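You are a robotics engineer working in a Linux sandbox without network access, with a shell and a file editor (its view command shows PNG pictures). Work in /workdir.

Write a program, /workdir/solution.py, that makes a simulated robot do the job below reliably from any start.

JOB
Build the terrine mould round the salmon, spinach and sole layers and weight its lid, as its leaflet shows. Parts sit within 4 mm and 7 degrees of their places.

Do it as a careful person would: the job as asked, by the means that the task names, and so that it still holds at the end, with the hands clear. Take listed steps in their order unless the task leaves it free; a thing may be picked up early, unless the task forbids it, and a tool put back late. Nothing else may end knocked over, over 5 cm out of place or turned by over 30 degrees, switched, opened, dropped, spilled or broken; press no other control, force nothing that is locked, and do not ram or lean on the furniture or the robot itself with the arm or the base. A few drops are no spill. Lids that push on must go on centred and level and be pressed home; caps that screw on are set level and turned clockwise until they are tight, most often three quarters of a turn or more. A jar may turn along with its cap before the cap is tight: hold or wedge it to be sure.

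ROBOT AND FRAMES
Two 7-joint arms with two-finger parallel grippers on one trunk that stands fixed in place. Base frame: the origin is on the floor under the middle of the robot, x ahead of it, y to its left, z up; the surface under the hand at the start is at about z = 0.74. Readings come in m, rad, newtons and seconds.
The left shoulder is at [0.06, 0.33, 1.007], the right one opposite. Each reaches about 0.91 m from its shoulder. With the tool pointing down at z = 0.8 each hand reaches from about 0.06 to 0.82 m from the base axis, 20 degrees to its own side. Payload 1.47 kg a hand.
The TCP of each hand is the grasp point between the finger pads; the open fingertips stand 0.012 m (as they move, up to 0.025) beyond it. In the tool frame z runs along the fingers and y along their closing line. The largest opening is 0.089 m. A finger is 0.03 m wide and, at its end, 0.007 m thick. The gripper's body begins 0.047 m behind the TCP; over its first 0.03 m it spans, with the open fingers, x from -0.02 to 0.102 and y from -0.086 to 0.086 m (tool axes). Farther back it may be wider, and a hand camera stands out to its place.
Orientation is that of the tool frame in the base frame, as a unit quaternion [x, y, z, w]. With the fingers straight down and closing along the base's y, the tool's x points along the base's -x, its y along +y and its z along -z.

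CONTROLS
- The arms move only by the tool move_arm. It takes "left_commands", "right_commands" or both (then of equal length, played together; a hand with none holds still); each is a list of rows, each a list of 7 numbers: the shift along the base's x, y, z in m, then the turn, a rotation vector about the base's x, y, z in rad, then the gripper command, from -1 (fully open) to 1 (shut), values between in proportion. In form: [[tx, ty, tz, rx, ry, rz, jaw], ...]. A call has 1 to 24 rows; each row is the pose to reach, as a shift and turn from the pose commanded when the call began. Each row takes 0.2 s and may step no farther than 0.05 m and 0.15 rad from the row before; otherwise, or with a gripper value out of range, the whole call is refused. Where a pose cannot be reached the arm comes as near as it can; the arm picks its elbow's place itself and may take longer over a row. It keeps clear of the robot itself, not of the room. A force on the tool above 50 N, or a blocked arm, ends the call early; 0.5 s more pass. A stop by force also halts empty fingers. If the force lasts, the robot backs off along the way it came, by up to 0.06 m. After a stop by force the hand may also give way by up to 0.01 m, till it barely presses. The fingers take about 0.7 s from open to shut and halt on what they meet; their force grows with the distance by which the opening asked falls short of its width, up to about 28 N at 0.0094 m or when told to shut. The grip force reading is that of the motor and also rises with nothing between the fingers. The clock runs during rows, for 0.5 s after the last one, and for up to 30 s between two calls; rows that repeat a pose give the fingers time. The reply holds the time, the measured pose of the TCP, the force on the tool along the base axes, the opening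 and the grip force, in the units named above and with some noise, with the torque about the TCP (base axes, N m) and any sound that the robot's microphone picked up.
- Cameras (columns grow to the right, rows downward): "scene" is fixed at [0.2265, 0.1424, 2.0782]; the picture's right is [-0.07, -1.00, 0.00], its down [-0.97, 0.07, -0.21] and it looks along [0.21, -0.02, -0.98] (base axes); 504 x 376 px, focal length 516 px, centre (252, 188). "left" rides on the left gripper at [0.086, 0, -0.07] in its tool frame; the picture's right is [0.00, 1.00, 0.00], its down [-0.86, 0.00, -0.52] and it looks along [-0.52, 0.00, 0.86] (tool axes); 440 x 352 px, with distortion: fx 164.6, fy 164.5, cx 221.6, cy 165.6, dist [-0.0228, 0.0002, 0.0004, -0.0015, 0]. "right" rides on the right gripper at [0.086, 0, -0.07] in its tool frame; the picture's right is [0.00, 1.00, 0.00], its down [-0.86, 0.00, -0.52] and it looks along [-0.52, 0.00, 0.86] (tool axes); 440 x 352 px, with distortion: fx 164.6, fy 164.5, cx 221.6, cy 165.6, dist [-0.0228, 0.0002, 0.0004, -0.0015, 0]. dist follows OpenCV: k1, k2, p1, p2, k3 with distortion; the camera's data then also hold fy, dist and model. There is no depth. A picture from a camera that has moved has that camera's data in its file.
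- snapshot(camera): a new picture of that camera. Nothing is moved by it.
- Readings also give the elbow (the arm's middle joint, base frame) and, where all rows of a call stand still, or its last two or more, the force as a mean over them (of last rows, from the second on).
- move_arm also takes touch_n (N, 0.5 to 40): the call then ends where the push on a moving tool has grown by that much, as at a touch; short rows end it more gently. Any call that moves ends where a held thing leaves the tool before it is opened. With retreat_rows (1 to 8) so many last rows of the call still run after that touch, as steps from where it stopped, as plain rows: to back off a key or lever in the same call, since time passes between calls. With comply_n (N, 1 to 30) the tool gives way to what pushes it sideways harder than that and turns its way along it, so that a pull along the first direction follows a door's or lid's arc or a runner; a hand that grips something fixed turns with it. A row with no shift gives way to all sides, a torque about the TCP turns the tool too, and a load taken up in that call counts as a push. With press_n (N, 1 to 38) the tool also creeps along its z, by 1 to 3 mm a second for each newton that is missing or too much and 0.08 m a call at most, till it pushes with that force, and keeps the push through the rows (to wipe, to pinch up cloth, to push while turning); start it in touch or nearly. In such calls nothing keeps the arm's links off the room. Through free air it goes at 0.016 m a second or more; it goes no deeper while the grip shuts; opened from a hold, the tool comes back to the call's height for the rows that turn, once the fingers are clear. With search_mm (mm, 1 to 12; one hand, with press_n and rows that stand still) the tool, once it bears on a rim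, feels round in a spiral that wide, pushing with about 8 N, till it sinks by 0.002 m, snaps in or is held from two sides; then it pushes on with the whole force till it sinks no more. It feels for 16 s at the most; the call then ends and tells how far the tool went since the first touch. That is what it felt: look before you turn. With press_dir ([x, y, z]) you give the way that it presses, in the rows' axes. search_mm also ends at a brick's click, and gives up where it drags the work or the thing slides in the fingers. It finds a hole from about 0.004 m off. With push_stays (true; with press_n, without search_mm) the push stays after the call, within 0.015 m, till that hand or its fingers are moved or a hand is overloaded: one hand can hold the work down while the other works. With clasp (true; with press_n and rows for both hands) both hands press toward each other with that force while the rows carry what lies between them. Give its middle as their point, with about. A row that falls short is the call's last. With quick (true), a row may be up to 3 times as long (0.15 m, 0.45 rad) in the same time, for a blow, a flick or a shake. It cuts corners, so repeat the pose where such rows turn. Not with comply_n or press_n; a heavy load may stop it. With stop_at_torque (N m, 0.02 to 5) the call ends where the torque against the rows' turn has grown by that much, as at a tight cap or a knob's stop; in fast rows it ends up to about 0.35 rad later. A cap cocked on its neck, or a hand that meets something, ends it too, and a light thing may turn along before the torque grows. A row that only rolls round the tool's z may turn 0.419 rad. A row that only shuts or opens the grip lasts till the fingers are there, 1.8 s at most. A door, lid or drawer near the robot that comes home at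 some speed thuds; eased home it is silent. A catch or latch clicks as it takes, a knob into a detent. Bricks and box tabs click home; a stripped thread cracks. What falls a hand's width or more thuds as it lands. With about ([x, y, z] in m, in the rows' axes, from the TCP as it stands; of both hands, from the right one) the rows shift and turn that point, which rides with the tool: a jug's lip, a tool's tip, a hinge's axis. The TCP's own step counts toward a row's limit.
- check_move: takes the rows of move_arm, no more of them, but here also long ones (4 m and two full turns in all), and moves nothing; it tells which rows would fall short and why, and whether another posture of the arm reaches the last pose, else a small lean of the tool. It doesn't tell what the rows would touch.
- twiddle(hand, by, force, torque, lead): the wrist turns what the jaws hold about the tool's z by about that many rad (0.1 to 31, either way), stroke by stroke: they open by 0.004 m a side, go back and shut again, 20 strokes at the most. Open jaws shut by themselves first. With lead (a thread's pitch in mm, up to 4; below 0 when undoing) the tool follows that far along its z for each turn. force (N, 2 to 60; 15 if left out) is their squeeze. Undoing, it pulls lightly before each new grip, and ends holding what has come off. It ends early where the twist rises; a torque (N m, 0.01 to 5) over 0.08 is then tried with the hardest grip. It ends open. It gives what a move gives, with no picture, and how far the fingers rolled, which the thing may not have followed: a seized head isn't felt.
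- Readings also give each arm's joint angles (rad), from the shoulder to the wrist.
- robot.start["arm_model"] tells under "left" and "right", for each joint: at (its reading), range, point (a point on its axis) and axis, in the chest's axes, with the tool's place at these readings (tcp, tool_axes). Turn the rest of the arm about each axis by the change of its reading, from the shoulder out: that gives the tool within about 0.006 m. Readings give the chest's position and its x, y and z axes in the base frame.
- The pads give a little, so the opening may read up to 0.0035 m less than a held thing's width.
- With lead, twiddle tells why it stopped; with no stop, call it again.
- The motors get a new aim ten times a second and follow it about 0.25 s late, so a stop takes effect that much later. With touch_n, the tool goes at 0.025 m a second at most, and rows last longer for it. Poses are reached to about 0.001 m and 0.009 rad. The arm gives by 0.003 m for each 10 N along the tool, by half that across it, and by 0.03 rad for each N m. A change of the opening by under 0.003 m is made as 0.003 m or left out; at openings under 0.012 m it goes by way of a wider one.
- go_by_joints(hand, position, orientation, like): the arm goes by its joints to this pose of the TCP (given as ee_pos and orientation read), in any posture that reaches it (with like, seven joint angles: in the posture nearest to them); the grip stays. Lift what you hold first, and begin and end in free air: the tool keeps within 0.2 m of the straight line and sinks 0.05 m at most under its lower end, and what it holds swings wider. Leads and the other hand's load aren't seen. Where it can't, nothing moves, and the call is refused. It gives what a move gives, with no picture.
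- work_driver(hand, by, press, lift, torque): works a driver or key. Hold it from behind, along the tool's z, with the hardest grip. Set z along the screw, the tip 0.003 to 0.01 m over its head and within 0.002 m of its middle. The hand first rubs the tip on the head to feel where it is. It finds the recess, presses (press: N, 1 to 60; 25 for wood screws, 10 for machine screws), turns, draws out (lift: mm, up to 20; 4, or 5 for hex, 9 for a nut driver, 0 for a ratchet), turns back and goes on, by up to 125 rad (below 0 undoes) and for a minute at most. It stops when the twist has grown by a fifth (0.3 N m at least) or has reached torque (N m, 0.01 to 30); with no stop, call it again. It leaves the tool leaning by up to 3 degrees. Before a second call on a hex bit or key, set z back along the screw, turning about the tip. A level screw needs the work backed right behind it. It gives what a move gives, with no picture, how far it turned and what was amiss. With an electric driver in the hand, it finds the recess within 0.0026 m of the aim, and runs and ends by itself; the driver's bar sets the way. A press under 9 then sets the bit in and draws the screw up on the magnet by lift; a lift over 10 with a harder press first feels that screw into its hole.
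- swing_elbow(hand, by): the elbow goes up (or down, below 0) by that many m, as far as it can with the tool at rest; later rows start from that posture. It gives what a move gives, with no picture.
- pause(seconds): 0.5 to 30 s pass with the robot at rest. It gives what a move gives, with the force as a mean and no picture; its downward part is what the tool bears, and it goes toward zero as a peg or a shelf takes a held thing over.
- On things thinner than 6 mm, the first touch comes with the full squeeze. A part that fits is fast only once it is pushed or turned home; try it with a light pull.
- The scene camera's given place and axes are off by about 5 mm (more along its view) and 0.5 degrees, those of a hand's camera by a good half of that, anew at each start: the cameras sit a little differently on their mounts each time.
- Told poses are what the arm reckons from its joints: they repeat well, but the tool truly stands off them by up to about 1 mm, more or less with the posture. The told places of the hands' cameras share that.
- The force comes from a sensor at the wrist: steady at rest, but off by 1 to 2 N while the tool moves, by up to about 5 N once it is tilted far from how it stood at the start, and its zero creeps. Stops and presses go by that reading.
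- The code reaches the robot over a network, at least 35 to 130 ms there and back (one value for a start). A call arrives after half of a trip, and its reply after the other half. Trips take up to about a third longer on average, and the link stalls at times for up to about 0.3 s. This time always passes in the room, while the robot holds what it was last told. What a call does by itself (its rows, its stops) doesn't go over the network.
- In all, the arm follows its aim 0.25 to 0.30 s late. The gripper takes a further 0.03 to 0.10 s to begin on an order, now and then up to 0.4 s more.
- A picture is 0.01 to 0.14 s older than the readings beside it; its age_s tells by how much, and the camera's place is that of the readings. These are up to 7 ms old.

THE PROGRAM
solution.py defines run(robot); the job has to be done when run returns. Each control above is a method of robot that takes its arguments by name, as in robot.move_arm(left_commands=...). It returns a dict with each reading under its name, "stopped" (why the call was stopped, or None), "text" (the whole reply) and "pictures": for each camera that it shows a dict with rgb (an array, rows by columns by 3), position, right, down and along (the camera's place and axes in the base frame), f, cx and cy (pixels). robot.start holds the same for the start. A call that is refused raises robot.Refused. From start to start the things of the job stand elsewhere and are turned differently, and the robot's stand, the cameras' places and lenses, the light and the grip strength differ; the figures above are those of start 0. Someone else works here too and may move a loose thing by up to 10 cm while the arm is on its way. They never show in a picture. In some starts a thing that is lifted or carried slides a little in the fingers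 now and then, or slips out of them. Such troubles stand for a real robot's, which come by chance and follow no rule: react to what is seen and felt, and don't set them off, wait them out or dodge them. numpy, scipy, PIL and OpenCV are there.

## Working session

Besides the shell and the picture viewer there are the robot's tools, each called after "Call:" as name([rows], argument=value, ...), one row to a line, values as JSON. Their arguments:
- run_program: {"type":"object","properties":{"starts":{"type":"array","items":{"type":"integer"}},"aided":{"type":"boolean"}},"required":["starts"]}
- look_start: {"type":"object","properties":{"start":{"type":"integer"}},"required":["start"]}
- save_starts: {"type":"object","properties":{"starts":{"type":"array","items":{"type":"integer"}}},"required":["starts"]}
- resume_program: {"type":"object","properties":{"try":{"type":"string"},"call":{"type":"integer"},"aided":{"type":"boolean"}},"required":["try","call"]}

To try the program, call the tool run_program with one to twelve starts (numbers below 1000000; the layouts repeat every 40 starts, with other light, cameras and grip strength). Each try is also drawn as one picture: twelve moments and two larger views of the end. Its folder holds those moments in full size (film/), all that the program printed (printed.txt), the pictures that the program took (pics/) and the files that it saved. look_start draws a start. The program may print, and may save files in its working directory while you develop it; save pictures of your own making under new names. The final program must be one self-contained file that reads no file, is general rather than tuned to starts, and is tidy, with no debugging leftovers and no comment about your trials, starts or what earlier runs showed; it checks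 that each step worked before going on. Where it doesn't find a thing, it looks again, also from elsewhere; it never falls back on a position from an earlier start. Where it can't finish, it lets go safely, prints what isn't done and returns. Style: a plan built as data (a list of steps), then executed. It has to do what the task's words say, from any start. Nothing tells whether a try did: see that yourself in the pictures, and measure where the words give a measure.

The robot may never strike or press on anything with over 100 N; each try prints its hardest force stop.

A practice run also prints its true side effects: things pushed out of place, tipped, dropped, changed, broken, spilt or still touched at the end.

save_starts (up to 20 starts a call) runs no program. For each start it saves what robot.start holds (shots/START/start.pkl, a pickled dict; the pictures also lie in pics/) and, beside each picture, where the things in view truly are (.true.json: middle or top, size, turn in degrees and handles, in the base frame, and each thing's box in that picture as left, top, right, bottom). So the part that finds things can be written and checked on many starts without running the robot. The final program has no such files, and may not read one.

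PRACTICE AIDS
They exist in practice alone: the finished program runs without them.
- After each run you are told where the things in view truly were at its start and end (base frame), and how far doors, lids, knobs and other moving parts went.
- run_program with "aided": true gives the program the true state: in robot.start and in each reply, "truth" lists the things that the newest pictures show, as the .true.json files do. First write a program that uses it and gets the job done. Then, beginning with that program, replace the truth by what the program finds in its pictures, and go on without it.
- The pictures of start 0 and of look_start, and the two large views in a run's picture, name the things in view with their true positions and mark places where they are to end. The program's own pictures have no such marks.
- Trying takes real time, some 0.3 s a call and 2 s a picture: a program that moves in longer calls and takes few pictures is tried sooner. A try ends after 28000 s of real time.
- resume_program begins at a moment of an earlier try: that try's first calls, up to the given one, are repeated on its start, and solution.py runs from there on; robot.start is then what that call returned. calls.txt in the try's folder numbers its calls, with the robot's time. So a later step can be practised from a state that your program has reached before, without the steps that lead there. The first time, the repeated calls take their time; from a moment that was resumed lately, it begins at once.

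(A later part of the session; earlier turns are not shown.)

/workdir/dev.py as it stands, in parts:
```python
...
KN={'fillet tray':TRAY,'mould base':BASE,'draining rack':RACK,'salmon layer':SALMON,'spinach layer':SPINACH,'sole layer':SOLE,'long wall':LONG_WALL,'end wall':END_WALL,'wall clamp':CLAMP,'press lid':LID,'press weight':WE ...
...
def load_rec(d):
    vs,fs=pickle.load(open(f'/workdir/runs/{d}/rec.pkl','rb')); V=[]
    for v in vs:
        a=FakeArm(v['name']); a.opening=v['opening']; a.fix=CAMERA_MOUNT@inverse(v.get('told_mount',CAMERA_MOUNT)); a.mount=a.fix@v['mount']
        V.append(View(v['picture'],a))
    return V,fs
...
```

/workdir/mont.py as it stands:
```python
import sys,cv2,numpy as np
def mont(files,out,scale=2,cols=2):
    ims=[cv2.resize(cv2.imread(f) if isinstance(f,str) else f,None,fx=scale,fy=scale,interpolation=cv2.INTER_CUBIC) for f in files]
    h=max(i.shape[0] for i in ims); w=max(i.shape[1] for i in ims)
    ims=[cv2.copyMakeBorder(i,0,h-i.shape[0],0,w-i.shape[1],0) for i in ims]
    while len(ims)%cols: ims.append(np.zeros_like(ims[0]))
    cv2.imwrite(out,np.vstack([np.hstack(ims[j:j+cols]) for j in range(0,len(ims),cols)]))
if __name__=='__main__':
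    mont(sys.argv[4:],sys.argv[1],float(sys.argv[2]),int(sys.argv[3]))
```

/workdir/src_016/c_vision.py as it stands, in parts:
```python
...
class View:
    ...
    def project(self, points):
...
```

Call:
run_program(starts=[0,1,3,4,6,7,10,11,13,14], aided=true)

```text
start 0: the program ran to its end; ended at 353 s after 200 calls; force stops 0; side effects: none; picture: runs/017_start0/film.png
truly, at the start (base frame, m): mould base middle [0.581, 0.084, 0.749], turned -94.0 degrees; long wall middle [0.608, 0.348, 0.785], turned -102.0 degrees; end wall middle [0.57, 0.402, 0.785], turned -102.0 degrees; wall clamp middle [0.429, 0.221, 0.757], turned -28.0 degrees; long wall middle [0.655, 0.339, 0.785], turned -102.0 degrees; end wall middle [0.552, 0.314, 0.785], turned -102.0 degrees; wall clamp middle [0.493, 0.288, 0.761], turned 179.0 degrees; salmon layer middle [0.553, -0.154, 0.752], turned -82.0 degrees; spinach layer middle [0.63, -0.143, 0.752], turned -82.0 degrees; sole layer middle [0.476, -0.166, 0.752], turned -82.0 degrees; press lid middle [0.445, 0.064, 0.759], turned -83.0 degrees; press weight middle [0.689, 0.167, 0.755], turned -133.0 degrees; press weight middle [0.702, 0.099, 0.755], turned 13.0 degrees; draining rack middle [0.585, 0.353, 0.75], turned -102.0 degrees; fillet tray middle [0.553, -0.154, 0.744], turned -82.0 degrees; wire rack middle [0.456, 0.59, 0.755], turned -90.0 degrees
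truly, at the end (base frame, m): mould base middle [0.581, 0.084, 0.749], turned -94.0 degrees; long wall middle [0.608, 0.348, 0.785], turned -101.0 degrees; end wall middle [0.57, 0.401, 0.785], turned -99.0 degrees; wall clamp middle [0.37, 0.255, 0.757], turned 149.0 degrees; long wall middle [0.655, 0.339, 0.785], turned -102.0 degrees; end wall middle [0.52, 0.209, 0.746], turned -24.0 degrees; wall clamp middle [0.493, 0.288, 0.761], turned 179.0 degrees; salmon layer middle [0.553, -0.154, 0.752], turned -82.0 degrees; spinach layer middle [0.63, -0.143, 0.752], turned -82.0 degrees; sole layer middle [0.475, -0.166, 0.752], turned -82.0 degrees; press lid middle [0.444, 0.063, 0.759], turned -86.0 degrees; press weight middle [0.752, 0.172, 0.759], turned 41.0 degrees; press weight middle [0.702, 0.098, 0.755], turned 12.0 degrees; fillet tray middle [0.553, -0.154, 0.744], turned -82.0 degrees; wire rack middle [0.456, 0.59, 0.755], turned -90.0 degrees; fish terrine leaflet middle [0.888, 0.038, 0.873], turned -100.0 degrees

start 1: the program ran to its end; ended at 363 s after 205 calls; force stops 0; side effects: none; picture: runs/017_start1/film.png
truly, at the start (base frame, m): mould base middle [0.623, -0.115, 0.749], turned -101.0 degrees; long wall middle [0.543, 0.127, 0.785], turned -92.0 degrees; end wall middle [0.497, 0.173, 0.785], turned -92.0 degrees; wall clamp middle [0.453, -0.021, 0.757], turned -99.0 degrees; long wall middle [0.591, 0.125, 0.785], turned -92.0 degrees; end wall middle [0.494, 0.083, 0.785], turned -92.0 degrees; wall clamp middle [0.373, -0.043, 0.757], turned -9.0 degrees; salmon layer middle [0.624, -0.373, 0.752], turned -89.0 degrees; spinach layer middle [0.702, -0.371, 0.752], turned -89.0 degrees;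 sole layer middle [0.546, -0.374, 0.752], turned -89.0 degrees; press lid middle [0.461, -0.151, 0.759], turned -21.0 degrees; press weight middle [0.704, 0.192, 0.755], turned 85.0 degrees; press weight middle [0.672, 0.063, 0.755], turned 33.0 degrees; fillet tray middle [0.624, -0.373, 0.744], turned -89.0 degrees; draining rack middle [0.519, 0.128, 0.75], turned -92.0 degrees
truly, at the end (base frame, m): mould base middle [0.623, -0.115, 0.749], turned -101.0 degrees; long wall middle [0.543, 0.127, 0.785], turned -92.0 degrees; end wall middle [0.497, 0.173, 0.785], turned -91.0 degrees; wall clamp middle [0.457, 0.017, 0.757], turned 88.0 degrees; long wall middle [0.591, 0.125, 0.785], turned -92.0 degrees; end wall middle [0.494, 0.082, 0.785], turned -93.0 degrees; wall clamp middle [0.373, -0.043, 0.757], turned -9.0 degrees; salmon layer middle [0.624, -0.373, 0.752], turned -89.0 degrees; spinach layer middle [0.702, -0.371, 0.752], turned -89.0 degrees; sole layer middle [0.568, -0.254, 0.761], turned -87.0 degrees; press lid middle [0.461, -0.151, 0.759], turned -21.0 degrees; press weight middle [0.691, 0.224, 0.755], turned 91.0 degrees; press weight middle [0.672, 0.063, 0.755], turned 33.0 degrees; fish terrine leaflet middle [0.868, -0.193, 0.873], turned -89.0 degrees; wire rack middle [0.456, 0.39, 0.755], turned -90.0 degrees; spirit burner middle [0.506, 0.537, 0.758], turned -90.0 degrees

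start 3: the program ran to its end; ended at 352 s after 197 calls; force stops 0; side effects: none; picture: runs/017_start3/film.png
truly, at the start (base frame, m): mould base middle [0.538, 0.089, 0.749], turned -90.0 degrees; long wall middle [0.52, 0.315, 0.785], turned -90.0 degrees; end wall middle [0.472, 0.36, 0.785], turned -90.0 degrees; wall clamp middle [0.737, 0.327, 0.757], turned 13.0 degrees; long wall middle [0.568, 0.315, 0.785], turned -90.0 degrees; end wall middle [0.472, 0.27, 0.785], turned -90.0 degrees; wall clamp middle [0.469, 0.452, 0.757], turned -132.0 degrees; salmon layer middle [0.481, -0.156, 0.752], turned -94.0 degrees; spinach layer middle [0.559, -0.161, 0.752], turned -94.0 degrees; sole layer middle [0.403, -0.151, 0.752], turned -94.0 degrees; press lid middle [0.397, 0.14, 0.759], turned -25.0 degrees; press weight middle [0.65, 0.004, 0.755], turned 4.0 degrees; press weight middle [0.676, -0.105, 0.755], turned 41.0 degrees; fillet tray middle [0.481, -0.156, 0.744], turned -94.0 degrees; draining rack middle [0.496, 0.315, 0.75], turned -90.0 degrees; drip plate middle [0.566, 0.595, 0.757], turned -90.0 degrees
truly, at the end (base frame, m): mould base middle [0.538, 0.089, 0.749], turned -90.0 degrees; long wall middle [0.52, 0.315, 0.785], turned -90.0 degrees; end wall middle [0.518, 0.171, 0.795], turned -91.0 degrees; wall clamp middle [0.737, 0.327, 0.757], turned 13.0 degrees; long wall middle [0.568, 0.315, 0.785], turned -90.0 degrees; end wall middle [0.471, 0.269, 0.785], turned -89.0 degrees; wall clamp middle [0.481, 0.503, 0.759], turned 52.0 degrees; salmon layer middle [0.481, -0.156, 0.752], turned -94.0 degrees; spinach layer middle [0.559, -0.161, 0.752], turned -94.0 degrees; sole layer middle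 [0.457, -0.024, 0.76], turned -103.0 degrees; press lid middle [0.398, 0.139, 0.759], turned -23.0 degrees; press weight middle [0.65, 0.004, 0.755], turned 4.0 degrees; press weight middle [0.675, -0.106, 0.755], turned 28.0 degrees; fish terrine leaflet middle [0.829, 0.022, 0.873], turned -86.0 degrees; fillet tray middle [0.481, -0.156, 0.744], turned -94.0 degrees; draining rack middle [0.496, 0.315, 0.75], turned -90.0 degrees

start 4: the program ran to its end; ended at 379 s after 206 calls; force stops 0; side effects: none; picture: runs/017_start4/film.png
truly, at the start (base frame, m): mould base middle [0.661, -0.092, 0.749], turned 92.0 degrees; long wall middle [0.634, 0.171, 0.785], turned -96.0 degrees; end wall middle [0.591, 0.22, 0.785], turned -96.0 degrees; wall clamp middle [0.445, -0.012, 0.757], turned -105.0 degrees; long wall middle [0.682, 0.166, 0.785], turned -96.0 degrees; end wall middle [0.582, 0.131, 0.785], turned -96.0 degrees; wall clamp middle [0.457, 0.137, 0.757], turned 138.0 degrees; salmon layer middle [0.609, -0.322, 0.752], turned -89.0 degrees; spinach layer middle [0.687, -0.321, 0.752], turned -89.0 degrees; sole layer middle [0.531, -0.323, 0.752], turned -89.0 degrees; press lid middle [0.793, 0.032, 0.759], turned 88.0 degrees; press weight middle [0.799, -0.318, 0.755], turned -85.0 degrees; press weight middle [0.54, -0.023, 0.755], turned -25.0 degrees; fillet tray middle [0.609, -0.322, 0.744], turned -89.0 degrees; draining rack middle [0.61, 0.173, 0.75], turned -96.0 degrees
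truly, at the end (base frame, m): mould base middle [0.661, -0.092, 0.749], turned 92.0 degrees; long wall middle [0.654, -0.02, 0.795], turned -96.0 degrees; end wall middle [0.589, 0.221, 0.785], turned -96.0 degrees; wall clamp middle [0.445, -0.012, 0.757], turned -105.0 degrees; long wall middle [0.682, 0.166, 0.785], turned -96.0 degrees; end wall middle [0.582, 0.13, 0.785], turned -97.0 degrees; wall clamp middle [0.459, 0.136, 0.757], turned 137.0 degrees; salmon layer middle [0.609, -0.322, 0.752], turned -89.0 degrees; spinach layer middle [0.687, -0.321, 0.752], turned -89.0 degrees; sole layer middle [0.538, -0.311, 0.752], turned -89.0 degrees; press lid middle [0.741, -0.018, 0.759], turned 85.0 degrees; press weight middle [0.809, -0.327, 0.755], turned -84.0 degrees; press weight middle [0.54, -0.023, 0.755], turned -25.0 degrees; wire rack middle [0.506, 0.44, 0.755], turned -90.0 degrees; fillet tray middle [0.609, -0.322, 0.744], turned -89.0 degrees; wood chip cup middle [0.474, 0.587, 0.75], turned -90.0 degrees

start 6: the program ran to its end; ended at 358 s after 203 calls; force stops 0; side effects: none; picture: runs/017_start6/film.png
truly, at the start (base frame, m): mould base middle [0.577, -0.014, 0.749], turned -91.0 degrees; long wall middle [0.52, 0.215, 0.785], turned -90.0 degrees; end wall middle [0.472, 0.26, 0.785], turned -90.0 degrees; wall clamp middle [0.343, 0.205, 0.757], turned -140.0 degrees; long wall middle [0.568, 0.215, 0.785], turned -90.0 degrees; end wall middle [0.472, 0.17, 0.785], turned -90.0 degrees; wall clamp middle [0.423, 0.059, 0.757], turned -126.0 degrees; salmon layer middle [0.497, -0.273, 0.752], turned -87.0 degrees; spinach layer middle [0.575, -0.268, 0.752], turned -87.0 degrees; sole layer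 middle [0.419, -0.277, 0.752], turned -87.0 degrees; press lid middle [0.43, -0.083, 0.759], turned -10.0 degrees; press weight middle [0.667, 0.242, 0.755], turned -98.0 degrees; press weight middle [0.669, -0.246, 0.755], turned -16.0 degrees; draining rack middle [0.496, 0.215, 0.75], turned -90.0 degrees; fillet tray middle [0.497, -0.273, 0.744], turned -87.0 degrees; wire rack middle [0.406, 0.49, 0.755], turned -90.0 degrees
truly, at the end (base frame, m): mould base middle [0.577, -0.014, 0.749], turned -91.0 degrees; long wall middle [0.52, 0.214, 0.785], turned -90.0 degrees; end wall middle [0.472, 0.26, 0.785], turned -88.0 degrees; wall clamp middle [0.379, 0.142, 0.757], turned -1.0 degrees; long wall middle [0.568, 0.215, 0.785], turned -90.0 degrees; end wall middle [0.472, 0.169, 0.785], turned -89.0 degrees; wall clamp middle [0.423, 0.059, 0.757], turned -126.0 degrees; salmon layer middle [0.497, -0.273, 0.752], turned -87.0 degrees; spinach layer middle [0.575, -0.268, 0.752], turned -87.0 degrees; sole layer middle [0.418, -0.201, 0.757], turned -90.0 degrees; press lid middle [0.431, -0.084, 0.759], turned -11.0 degrees; press weight middle [0.694, 0.185, 0.759], turned 17.0 degrees; press weight middle [0.669, -0.246, 0.755], turned -16.0 degrees; fish terrine leaflet middle [0.819, -0.054, 0.873], turned -87.0 degrees; wire rack middle [0.406, 0.49, 0.755], turned -90.0 degrees; fillet tray middle [0.497, -0.273, 0.744], turned -87.0 degrees

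start 7: the program ran to its end; ended at 332 s after 180 calls; force stops 0; side effects: none; picture: runs/017_start7/film.png
truly, at the start (base frame, m): mould base middle [0.641, -0.118, 0.749], turned -102.0 degrees; long wall middle [0.62, 0.115, 0.785], turned -90.0 degrees; end wall middle [0.572, 0.16, 0.785], turned -90.0 degrees; wall clamp middle [0.453, 0.219, 0.757], turned -53.0 degrees; long wall middle [0.668, 0.115, 0.785], turned -90.0 degrees; end wall middle [0.572, 0.07, 0.785], turned -90.0 degrees; wall clamp middle [0.465, 0.002, 0.757], turned -173.0 degrees; salmon layer middle [0.599, -0.36, 0.752], turned -90.0 degrees; spinach layer middle [0.677, -0.359, 0.752], turned -90.0 degrees; sole layer middle [0.521, -0.36, 0.752], turned -90.0 degrees; press lid middle [0.481, -0.148, 0.759], turned -179.0 degrees; press weight middle [0.76, -0.174, 0.755], turned -2.0 degrees; press weight middle [0.777, -0.073, 0.755], turned -160.0 degrees; draining rack middle [0.596, 0.115, 0.75], turned -90.0 degrees; fillet tray middle [0.599, -0.36, 0.744], turned -90.0 degrees; wire rack middle [0.506, 0.39, 0.755], turned -90.0 degrees
truly, at the end (base frame, m): mould base middle [0.641, -0.118, 0.749], turned -102.0 degrees; long wall middle [0.595, 0.079, 0.784], turned -92.0 degrees; end wall middle [0.568, 0.16, 0.785], turned -90.0 degrees; wall clamp middle [0.451, 0.22, 0.757], turned -51.0 degrees; long wall middle [0.668, 0.115, 0.785], turned -90.0 degrees; end wall middle [0.568, 0.07, 0.785], turned -90.0 degrees; wall clamp middle [0.465, 0.002, 0.757], turned -173.0 degrees; salmon layer middle [0.599, -0.36, 0.752], turned -90.0 degrees; spinach layer middle [0.677, -0.359, 0.752], turned -90.0 degrees; sole layer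 middle [0.521, -0.36, 0.752], turned -90.0 degrees; press lid middle [0.483, -0.148, 0.759], turned -180.0 degrees; press weight middle [0.731, -0.159, 0.755], turned 1.0 degrees; press weight middle [0.777, -0.073, 0.755], turned -160.0 degrees; wood chip cup middle [0.474, 0.537, 0.75], turned -90.0 degrees; wire rack middle [0.506, 0.39, 0.755], turned -90.0 degrees; spirit burner middle [0.556, 0.537, 0.758], turned -90.0 degrees

start 10: the program ran to its end; ended at 384 s after 204 calls; force stops 0; side effects: none; picture: runs/017_start10/film.png
truly, at the start (base frame, m): mould base middle [0.525, 0.016, 0.749], turned -75.0 degrees; long wall middle [0.528, 0.281, 0.785], turned -102.0 degrees; end wall middle [0.491, 0.335, 0.785], turned -102.0 degrees; wall clamp middle [0.382, 0.137, 0.757], turned -88.0 degrees; long wall middle [0.575, 0.271, 0.785], turned -102.0 degrees; end wall middle [0.472, 0.247, 0.785], turned -102.0 degrees; wall clamp middle [0.348, 0.248, 0.757], turned -156.0 degrees; salmon layer middle [0.452, -0.221, 0.752], turned -90.0 degrees; spinach layer middle [0.53, -0.22, 0.752], turned -90.0 degrees; sole layer middle [0.374, -0.221, 0.752], turned -90.0 degrees; press lid middle [0.381, 0.018, 0.759], turned 90.0 degrees; press weight middle [0.657, 0.253, 0.755], turned -171.0 degrees; press weight middle [0.671, -0.069, 0.755], turned 77.0 degrees; fillet tray middle [0.452, -0.221, 0.744], turned -90.0 degrees; draining rack middle [0.505, 0.286, 0.75], turned -102.0 degrees; strainer basket middle [0.681, -0.634, 0.781], turned -90.0 degrees
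truly, at the end (base frame, m): mould base middle [0.525, 0.016, 0.749], turned -75.0 degrees; long wall middle [0.528, 0.282, 0.785], turned -102.0 degrees; end wall middle [0.54, 0.136, 0.755], turned 176.0 degrees; wall clamp middle [0.382, 0.137, 0.757], turned -88.0 degrees; long wall middle [0.575, 0.271, 0.785], turned -102.0 degrees; end wall middle [0.475, 0.247, 0.785], turned -102.0 degrees; wall clamp middle [0.295, 0.286, 0.746], turned -24.0 degrees; salmon layer middle [0.452, -0.221, 0.752], turned -90.0 degrees; spinach layer middle [0.53, -0.22, 0.752], turned -90.0 degrees; sole layer middle [0.466, -0.05, 0.757], turned -66.0 degrees; press lid middle [0.38, 0.017, 0.759], turned 90.0 degrees; press weight middle [0.657, 0.253, 0.755], turned -171.0 degrees; press weight middle [0.67, -0.071, 0.755], turned 73.0 degrees; wire rack middle [0.406, 0.54, 0.755], turned -90.0 degrees; drip plate middle [0.566, 0.545, 0.757], turned -90.0 degrees; fillet tray middle [0.452, -0.221, 0.744], turned -90.0 degrees

start 11: the program ran to its end; ended at 352 s after 197 calls; force stops 0; side effects: none; picture: runs/017_start11/film.png
truly, at the start (base frame, m): mould base middle [0.572, -0.118, 0.749], turned -81.0 degrees; long wall middle [0.57, 0.115, 0.785], turned -90.0 degrees; end wall middle [0.522, 0.16, 0.785], turned -90.0 degrees; wall clamp middle [0.402, 0.2, 0.757], turned -44.0 degrees; long wall middle [0.618, 0.115, 0.785], turned -90.0 degrees; end wall middle [0.522, 0.07, 0.785], turned -90.0 degrees; wall clamp middle [0.414, 0.054, 0.757], turned 114.0 degrees; salmon layer middle [0.57, -0.371, 0.752], turned -89.0 degrees; spinach layer middle [0.648, -0.369, 0.752], turned -89.0 degrees; sole layer middle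 [0.492, -0.373, 0.752], turned -89.0 degrees; press lid middle [0.418, -0.087, 0.759], turned 105.0 degrees; press weight middle [0.697, -0.095, 0.755], turned -141.0 degrees; press weight middle [0.706, 0.049, 0.755], turned 69.0 degrees; draining rack middle [0.546, 0.115, 0.75], turned -90.0 degrees; fillet tray middle [0.57, -0.371, 0.744], turned -89.0 degrees
truly, at the end (base frame, m): mould base middle [0.572, -0.118, 0.749], turned -81.0 degrees; long wall middle [0.57, 0.115, 0.785], turned -90.0 degrees; end wall middle [0.524, 0.158, 0.785], turned -90.0 degrees; wall clamp middle [0.367, 0.256, 0.746], turned -44.0 degrees; long wall middle [0.618, 0.115, 0.785], turned -90.0 degrees; end wall middle [0.522, 0.07, 0.785], turned -92.0 degrees; wall clamp middle [0.414, 0.054, 0.757], turned 114.0 degrees; salmon layer middle [0.57, -0.371, 0.752], turned -89.0 degrees; spinach layer middle [0.648, -0.369, 0.752], turned -89.0 degrees; sole layer middle [0.551, -0.184, 0.766], turned -90.0 degrees; press lid middle [0.436, -0.09, 0.759], turned 105.0 degrees; press weight middle [0.697, -0.095, 0.755], turned -132.0 degrees; press weight middle [0.706, 0.049, 0.755], turned 69.0 degrees; fish terrine leaflet middle [0.878, -0.158, 0.873], turned -93.0 degrees; wood chip cup middle [0.424, 0.537, 0.75], turned -90.0 degrees; wire rack middle [0.456, 0.39, 0.755], turned -90.0 degrees

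start 13: the program ran to its end; ended at 369 s after 204 calls; force stops 0; side effects: none; picture: runs/017_start13/film.png
truly, at the start (base frame, m): mould base middle [0.618, -0.041, 0.749], turned -91.0 degrees; long wall middle [0.572, 0.238, 0.785], turned -77.0 degrees; end wall middle [0.515, 0.271, 0.785], turned -77.0 degrees; wall clamp middle [0.767, 0.246, 0.757], turned 47.0 degrees; long wall middle [0.618, 0.249, 0.785], turned -77.0 degrees; end wall middle [0.535, 0.183, 0.785], turned -77.0 degrees; wall clamp middle [0.465, 0.071, 0.757], turned 68.0 degrees; salmon layer middle [0.559, -0.27, 0.752], turned -95.0 degrees; spinach layer middle [0.637, -0.277, 0.752], turned -95.0 degrees; sole layer middle [0.481, -0.263, 0.752], turned -95.0 degrees; press lid middle [0.496, -0.067, 0.759], turned 104.0 degrees; press weight middle [0.762, 0.053, 0.755], turned -38.0 degrees; press weight middle [0.763, -0.188, 0.755], turned -82.0 degrees; fillet tray middle [0.559, -0.27, 0.744], turned -95.0 degrees; draining rack middle [0.548, 0.232, 0.75], turned -77.0 degrees
truly, at the end (base frame, m): mould base middle [0.618, -0.041, 0.749], turned -91.0 degrees; long wall middle [0.572, 0.238, 0.785], turned -77.0 degrees; end wall middle [0.564, 0.118, 0.782], turned -77.0 degrees; wall clamp middle [0.747, 0.141, 0.746], turned -53.0 degrees; long wall middle [0.618, 0.249, 0.785], turned -77.0 degrees; end wall middle [0.535, 0.183, 0.785], turned -78.0 degrees; wall clamp middle [0.465, 0.071, 0.757], turned 68.0 degrees; salmon layer middle [0.559, -0.27, 0.752], turned -95.0 degrees; spinach layer middle [0.637, -0.277, 0.752], turned -95.0 degrees; sole layer middle [0.544, -0.154, 0.767], turned -118.0 degrees; press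 lid middle [0.546, -0.053, 0.763], turned 88.0 degrees; press weight middle [0.762, 0.053, 0.755], turned -38.0 degrees; press weight middle [0.761, -0.173, 0.755], turned -88.0 degrees; fillet tray middle [0.559, -0.27, 0.744], turned -95.0 degrees; wire rack middle [0.506, 0.49, 0.755], turned -90.0 degrees; wood chip cup middle [0.474, 0.637, 0.75], turned -90.0 degrees

start 14: the program ran to its end; ended at 372 s after 206 calls; force stops 0; side effects: none; picture: runs/017_start14/film.png
truly, at the start (base frame, m): mould base middle [0.634, 0.008, 0.749], turned 169.0 degrees; long wall middle [0.62, 0.215, 0.785], turned -90.0 degrees; end wall middle [0.572, 0.26, 0.785], turned -90.0 degrees; wall clamp middle [0.76, 0.183, 0.757], turned -100.0 degrees; long wall middle [0.668, 0.215, 0.785], turned -90.0 degrees; end wall middle [0.572, 0.17, 0.785], turned -90.0 degrees; wall clamp middle [0.439, 0.193, 0.757], turned 115.0 degrees; salmon layer middle [0.632, -0.277, 0.752], turned -91.0 degrees; spinach layer middle [0.71, -0.278, 0.752], turned -91.0 degrees; sole layer middle [0.554, -0.276, 0.752], turned -91.0 degrees; press lid middle [0.457, 0.015, 0.759], turned 83.0 degrees; press weight middle [0.539, -0.133, 0.755], turned 124.0 degrees; press weight middle [0.728, -0.123, 0.755], turned -36.0 degrees; draining rack middle [0.596, 0.215, 0.75], turned -90.0 degrees; fillet tray middle [0.632, -0.277, 0.744], turned -91.0 degrees; wire rack middle [0.506, 0.49, 0.755], turned -90.0 degrees
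truly, at the end (base frame, m): mould base middle [0.634, 0.008, 0.749], turned 169.0 degrees; long wall middle [0.62, 0.215, 0.785], turned -90.0 degrees; end wall middle [0.572, 0.26, 0.785], turned -92.0 degrees; wall clamp middle [0.771, 0.182, 0.757], turned -101.0 degrees; long wall middle [0.668, 0.215, 0.785], turned -90.0 degrees; end wall middle [0.535, 0.164, 0.76], turned -90.0 degrees; wall clamp middle [0.439, 0.193, 0.757], turned 115.0 degrees; salmon layer middle [0.632, -0.277, 0.752], turned -91.0 degrees; spinach layer middle [0.71, -0.278, 0.752], turned -91.0 degrees; sole layer middle [0.605, -0.103, 0.753], turned -91.0 degrees; press lid middle [0.543, 0.011, 0.777], turned 80.0 degrees; press weight middle [0.539, -0.133, 0.755], turned 124.0 degrees; press weight middle [0.768, -0.173, 0.755], turned 106.0 degrees; fillet tray middle [0.632, -0.277, 0.744], turned -91.0 degrees; wire rack middle [0.506, 0.49, 0.755], turned -90.0 degrees; fish terrine leaflet middle [0.92, -0.126, 0.873], turned -91.0 degrees
```

```bash
cd /workdir && cat > dr.py <<'E'
from dev import *
KB={k.name:k for k in KN.values()}
TN={'long wall':'long wall','end wall':'end wall','clamp':'wall clamp','weight':'press weight','lid':'press lid','sole layer':'sole layer'}
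RUNS=[0,1,3,4,6,7,10,11,13,14]
def cases(i):
    D=pickle.load(open(f'runs/017_start{i}/drops.pkl','rb'))
    for d in D[:-1]:
        at=d['things'][d['index']][1][:3,3]
        T={}
        for tr in d['truth']:
            for t in (tr['things'] if isinstance(tr,dict) else tr):
                if t['name']==TN[d['kind']]: T[tuple(t['centre'])]=t
        others=[p[:3,3] for j,(n,p) in enumerate(d['things']) if n==d['kind'] and j!=d['index']]
        c=[t for t in T.values() if all(np.linalg.norm(np.array(t['centre'][:2])*1e3-o[:2])>6 for o in others)]
        d['t']=min(c,key=lambda t:np.linalg.norm(np.array(t['centre'][:2])*1e3-at[:2])) if c else None
        d['at']=at
        yield d
if __name__=='__main__':
  for i in RUNS:
    for d in cases(i):
        t=d['t']
        print(i,d['kind'],'h%.0f s%.1f'%(d['h'],d['share']),d['at'].round(), t and (np.array(t['centre'])*1e3,t['tilt'],t['yaw'],t['foot_top_z']))
E
python3 dr.py | sed 's/array//g;s/\. *,/,/g'
```

```text
0 long wall h77 s0.0 [607. 341. 848.] (([608, 348, 785.]), 0, -101.0, [0.748, 0.822])
0 end wall h112 s0.4 [563. 223. 876.] (([520, 209, 746.]), 90, -24.0, [0.74, 0.752])
0 end wall h78 s0.0 [570. 399. 846.] (([570, 401, 785.]), 0, -99.0, [0.748, 0.822])
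0 clamp h61 s0.0 [432. 218. 803.] (([370, 255, 757.]), 180, 149.0, [0.74, 0.774])
0 weight h68 s0.0 [675. 158. 817.] (([752, 172, 759.]), 90, 41.0, [0.735, 0.783])
0 lid h46 s0.0 [461.  67. 799.] (([444,  63, 759.]), 0, -86.0, [0.74, 0.778])
0 sole layer h115 s0.0 [ 476. -163.  873.] (([ 475, -166,  752.]), 0, -82.0, [0.744, 0.761])
1 long wall h64 s0.0 [547. 115. 820.] (([543, 127, 785.]), 0, -92.0, [0.748, 0.822])
1 end wall h45 s0.0 [504.  69. 803.] (([494,  82, 785.]), 0, -93.0, [0.748, 0.822])
1 end wall h68 s0.0 [499. 170. 824.] (([497, 173, 785.]), 0, -91.0, [0.748, 0.822])
1 clamp h112 s0.0 [458. -23. 863.] (([457,  17, 757.]), 180, 88.0, [0.74, 0.774])
1 weight h45 s0.0 [704. 191. 785.] (([691, 224, 755.]), 0, 91.0, [0.74, 0.77])
1 lid h51 s0.0 [ 463. -150.  794.] (([ 461, -151,  759.]), 0, -21.0, [0.74, 0.778])
1 sole layer h84 s0.4 [ 585. -243.  829.] (([ 568, -254,  761.]), 7, -87.0, [0.745, 0.778])
3 long wall h36 s0.0 [521. 313. 794.] (([520, 315, 785.]), 0, -90.0, [0.748, 0.822])
3 end wall h95 s0.7 [523. 156. 856.] (([518, 171, 795.]), 0, -91.0, [0.758, 0.832])
3 clamp h41 s0.0 [471. 446. 784.] (([481, 503, 759.]), 176, 52.0, [0.74, 0.779])
3 weight h58 s0.0 [672. -99. 808.] (([ 675, -106,  755.]), 0, 28.0, [0.74, 0.77])
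3 lid h53 s0.0 [402. 140. 807.] (([398, 139, 759.]), 0, -23.0, [0.74, 0.778])
3 sole layer h78 s0.5 [481. -13. 826.] (([457, -24, 760.]), 16, -103.0, [0.74, 0.78])
4 long wall h91 s0.7 [656. -26. 846.] (([654, -20, 795.]), 0, -96.0, [0.758, 0.832])
4 end wall h65 s0.0 [585. 125. 837.] (([582, 130, 785.]), 0, -97.0, [0.748, 0.822])
4 end wall h44 s0.0 [593. 215. 799.] (([589, 221, 785.]), 4, -96.0, [0.748, 0.822])
4 clamp h114 s0.0 [464. 129. 866.] (([459, 136, 757.]), 0, 137.0, [0.74, 0.774])
4 weight h45 s0.0 [ 799. -315.  798.] (([ 809, -327,  755.]), 0, -84.0, [0.74, 0.77])
4 lid h93 s0.4 [744. -18. 835.] (([741, -18, 759.]), 0, 85.0, [0.74, 0.778])
4 sole layer h78 s0.1 [ 540. -310.  826.] (([ 538, -311,  752.]), 0, -89.0, [0.744, 0.761])
6 long wall h61 s0.0 [521. 205. 819.] (([520, 214, 785.]), 0, -90.0, [0.748, 0.822])
6 end wall h78 s0.0 [474. 164. 842.] (([472, 169, 785.]), 0, -89.0, [0.748, 0.822])
6 end wall h59 s0.0 [471. 259. 811.] (([472, 260, 785.]), 0, -88.0, [0.748, 0.822])
6 clamp h87 s0.2 [407. 144. 840.] (([379, 142, 757.]), 180, -1.0, [0.74, 0.774])
6 weight h98 s0.3 [630. 144. 861.] (([694, 185, 759.]), 90, 17.0, [0.733, 0.785])
6 lid h119 s0.0 [443. -77. 877.] (([431, -84, 759.]), 0, -11.0, [0.74, 0.778])
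6 sole layer h84 s0.3 [ 464. -201.  834.] (([ 418, -201,  757.]), 176, -90.0, [0.744, 0.77])
7 long wall h116 s0.1 [625.  72. 864.] (([595,  79, 784.]), 47, -92.0, [0.751, 0.817])
7 clamp h69 s0.0 [454. 217. 821.] (([451, 220, 757.]), 0, -51.0, [0.74, 0.774])
7 weight h76 s0.2 [ 730. -160.  817.] (([ 731, -159,  755.]), 0, 1.0, [0.74, 0.77])
7 lid h106 s0.0 [ 498. -143.  867.] (([ 483, -148,  759.]), 0, -180.0, [0.74, 0.778])
7 sole layer h37 s0.0 [ 524. -355.  786.] (([ 521, -360,  752.]), 0, -90.0, [0.744, 0.761])
10 long wall h55 s0.0 [527. 271. 816.] (([528, 282, 785.]), 0, -102.0, [0.748, 0.822])
10 end wall h91 s0.0 [473. 240. 852.] (([475, 247, 785.]), 6, -102.0, [0.748, 0.822])
10 end wall h94 s0.5 [507. 174. 848.] (([540, 136, 755.]), 69, 176.0, [0.74, 0.77])
10 clamp h70 s0.0 [355. 238. 811.] (([295, 286, 746.]), 90, -24.0, [0.74, 0.752])
10 weight h88 s0.0 [658. -60. 844.] (([670, -71, 755.]), 0, 73.0, [0.74, 0.77])
10 lid h61 s0.0 [390.  16. 808.] (([380,  17, 759.]), 0, 90.0, [0.74, 0.778])
10 sole layer h113 s0.7 [479. -54. 876.] (([466, -50, 757.]), 23, -66.0, [0.74, 0.774])
11 long wall h88 s0.0 [569.  98. 839.] (([570, 115, 785.]), 0, -90.0, [0.748, 0.822])
11 end wall h61 s0.0 [526.  54. 811.] (([522,  70, 785.]), 0, -92.0, [0.748, 0.822])
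11 clamp h37 s0.0 [405. 192. 786.] (([367, 256, 746.]), 90, -44.0, [0.74, 0.752])
11 weight h111 s0.0 [685. -97. 868.] (([697, -95, 755.]), 0, -132.0, [0.74, 0.77])
11 lid h79 s0.1 [446. -91. 821.] (([436, -90, 759.]), 0, 105.0, [0.74, 0.778])
11 sole layer h73 s0.7 [ 553. -179.  823.] (([ 551, -184,  766.]), 0, -90.0, [0.758, 0.775])
13 long wall h87 s0.0 [572. 225. 843.] (([572, 238, 785.]), 0, -77.0, [0.748, 0.822])
13 end wall h46 s0.0 [541. 168. 815.] (([535, 183, 785.]), 0, -78.0, [0.748, 0.822])
13 end wall h92 s0.5 [567. 112. 844.] (([564, 118, 782.]), 15, -77.0, [0.74, 0.825])
13 clamp h119 s0.0 [760. 232. 867.] (([747, 141, 746.]), 90, -53.0, [0.74, 0.752])
13 weight h101 s0.0 [ 757. -183.  843.] (([ 761, -173,  755.]), 0, -88.0, [0.74, 0.77])
13 lid h80 s0.7 [582. -48. 836.] (([548, -55, 767.]), 22, 91.0, [0.74, 0.794])
13 sole layer h114 s0.5 [ 556. -141.  875.] (([ 544, -154,  767.]), 17, -118.0, [0.747, 0.787])
14 long wall h52 s0.0 [621. 201. 821.] (([620, 215, 785.]), 0, -90.0, [0.748, 0.822])
14 end wall h114 s0.0 [576. 161. 872.] (([535, 164, 760.]), 94, -90.0, [0.756, 0.764])
14 end wall h42 s0.0 [576. 247. 811.] (([572, 260, 785.]), 0, -92.0, [0.748, 0.822])
14 clamp h45 s0.0 [753. 176. 802.] (([771, 182, 757.]), 0, -101.0, [0.74, 0.774])
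14 weight h91 s0.0 [ 720. -112.  833.] (([ 768, -173,  755.]), 180, 106.0, [0.74, 0.77])
14 lid h94 s0.5 [550.  12. 847.] (([543,  11, 777.]), 11, 80.0, [0.753, 0.8])
14 sole layer h74 s0.6 [604. -97. 825.] (([ 605, -103,  753.]), 3, -91.0, [0.74, 0.765])
```

```bash
cd /workdir && cat > d4.py <<'E'
from dr import *
ims=[]
for i in RUNS:
    V=None
    for d in cases(i):
        if d['t'] and 10<d['t']['tilt']<170 and d['kind'] in sys.argv[1:]:
            V=V or load_rec(f'017_start{i}')[0]
            for k in d['views']:
                v=V[k]; u=v.project(np.array([d['t']['centre']])*1e3)[0].round().astype(int)
                im=cv2.copyMakeBorder(v.image[...,::-1].astype(np.uint8),200,200,200,200,0)
                ims.append(im[u[1]+200-65:u[1]+200+65,u[0]+200-70:u[0]+200+70].copy())
            cv2.putText(ims[-3],f"{i} {d['t']['tilt']}",(2,12),0,.4,(0,0,255))
mont(ims,'v/a.png',2,6)
E
python3 d4.py 'long wall' 'end wall' lid 'sole layer' weight
```

```text
(no output)
```

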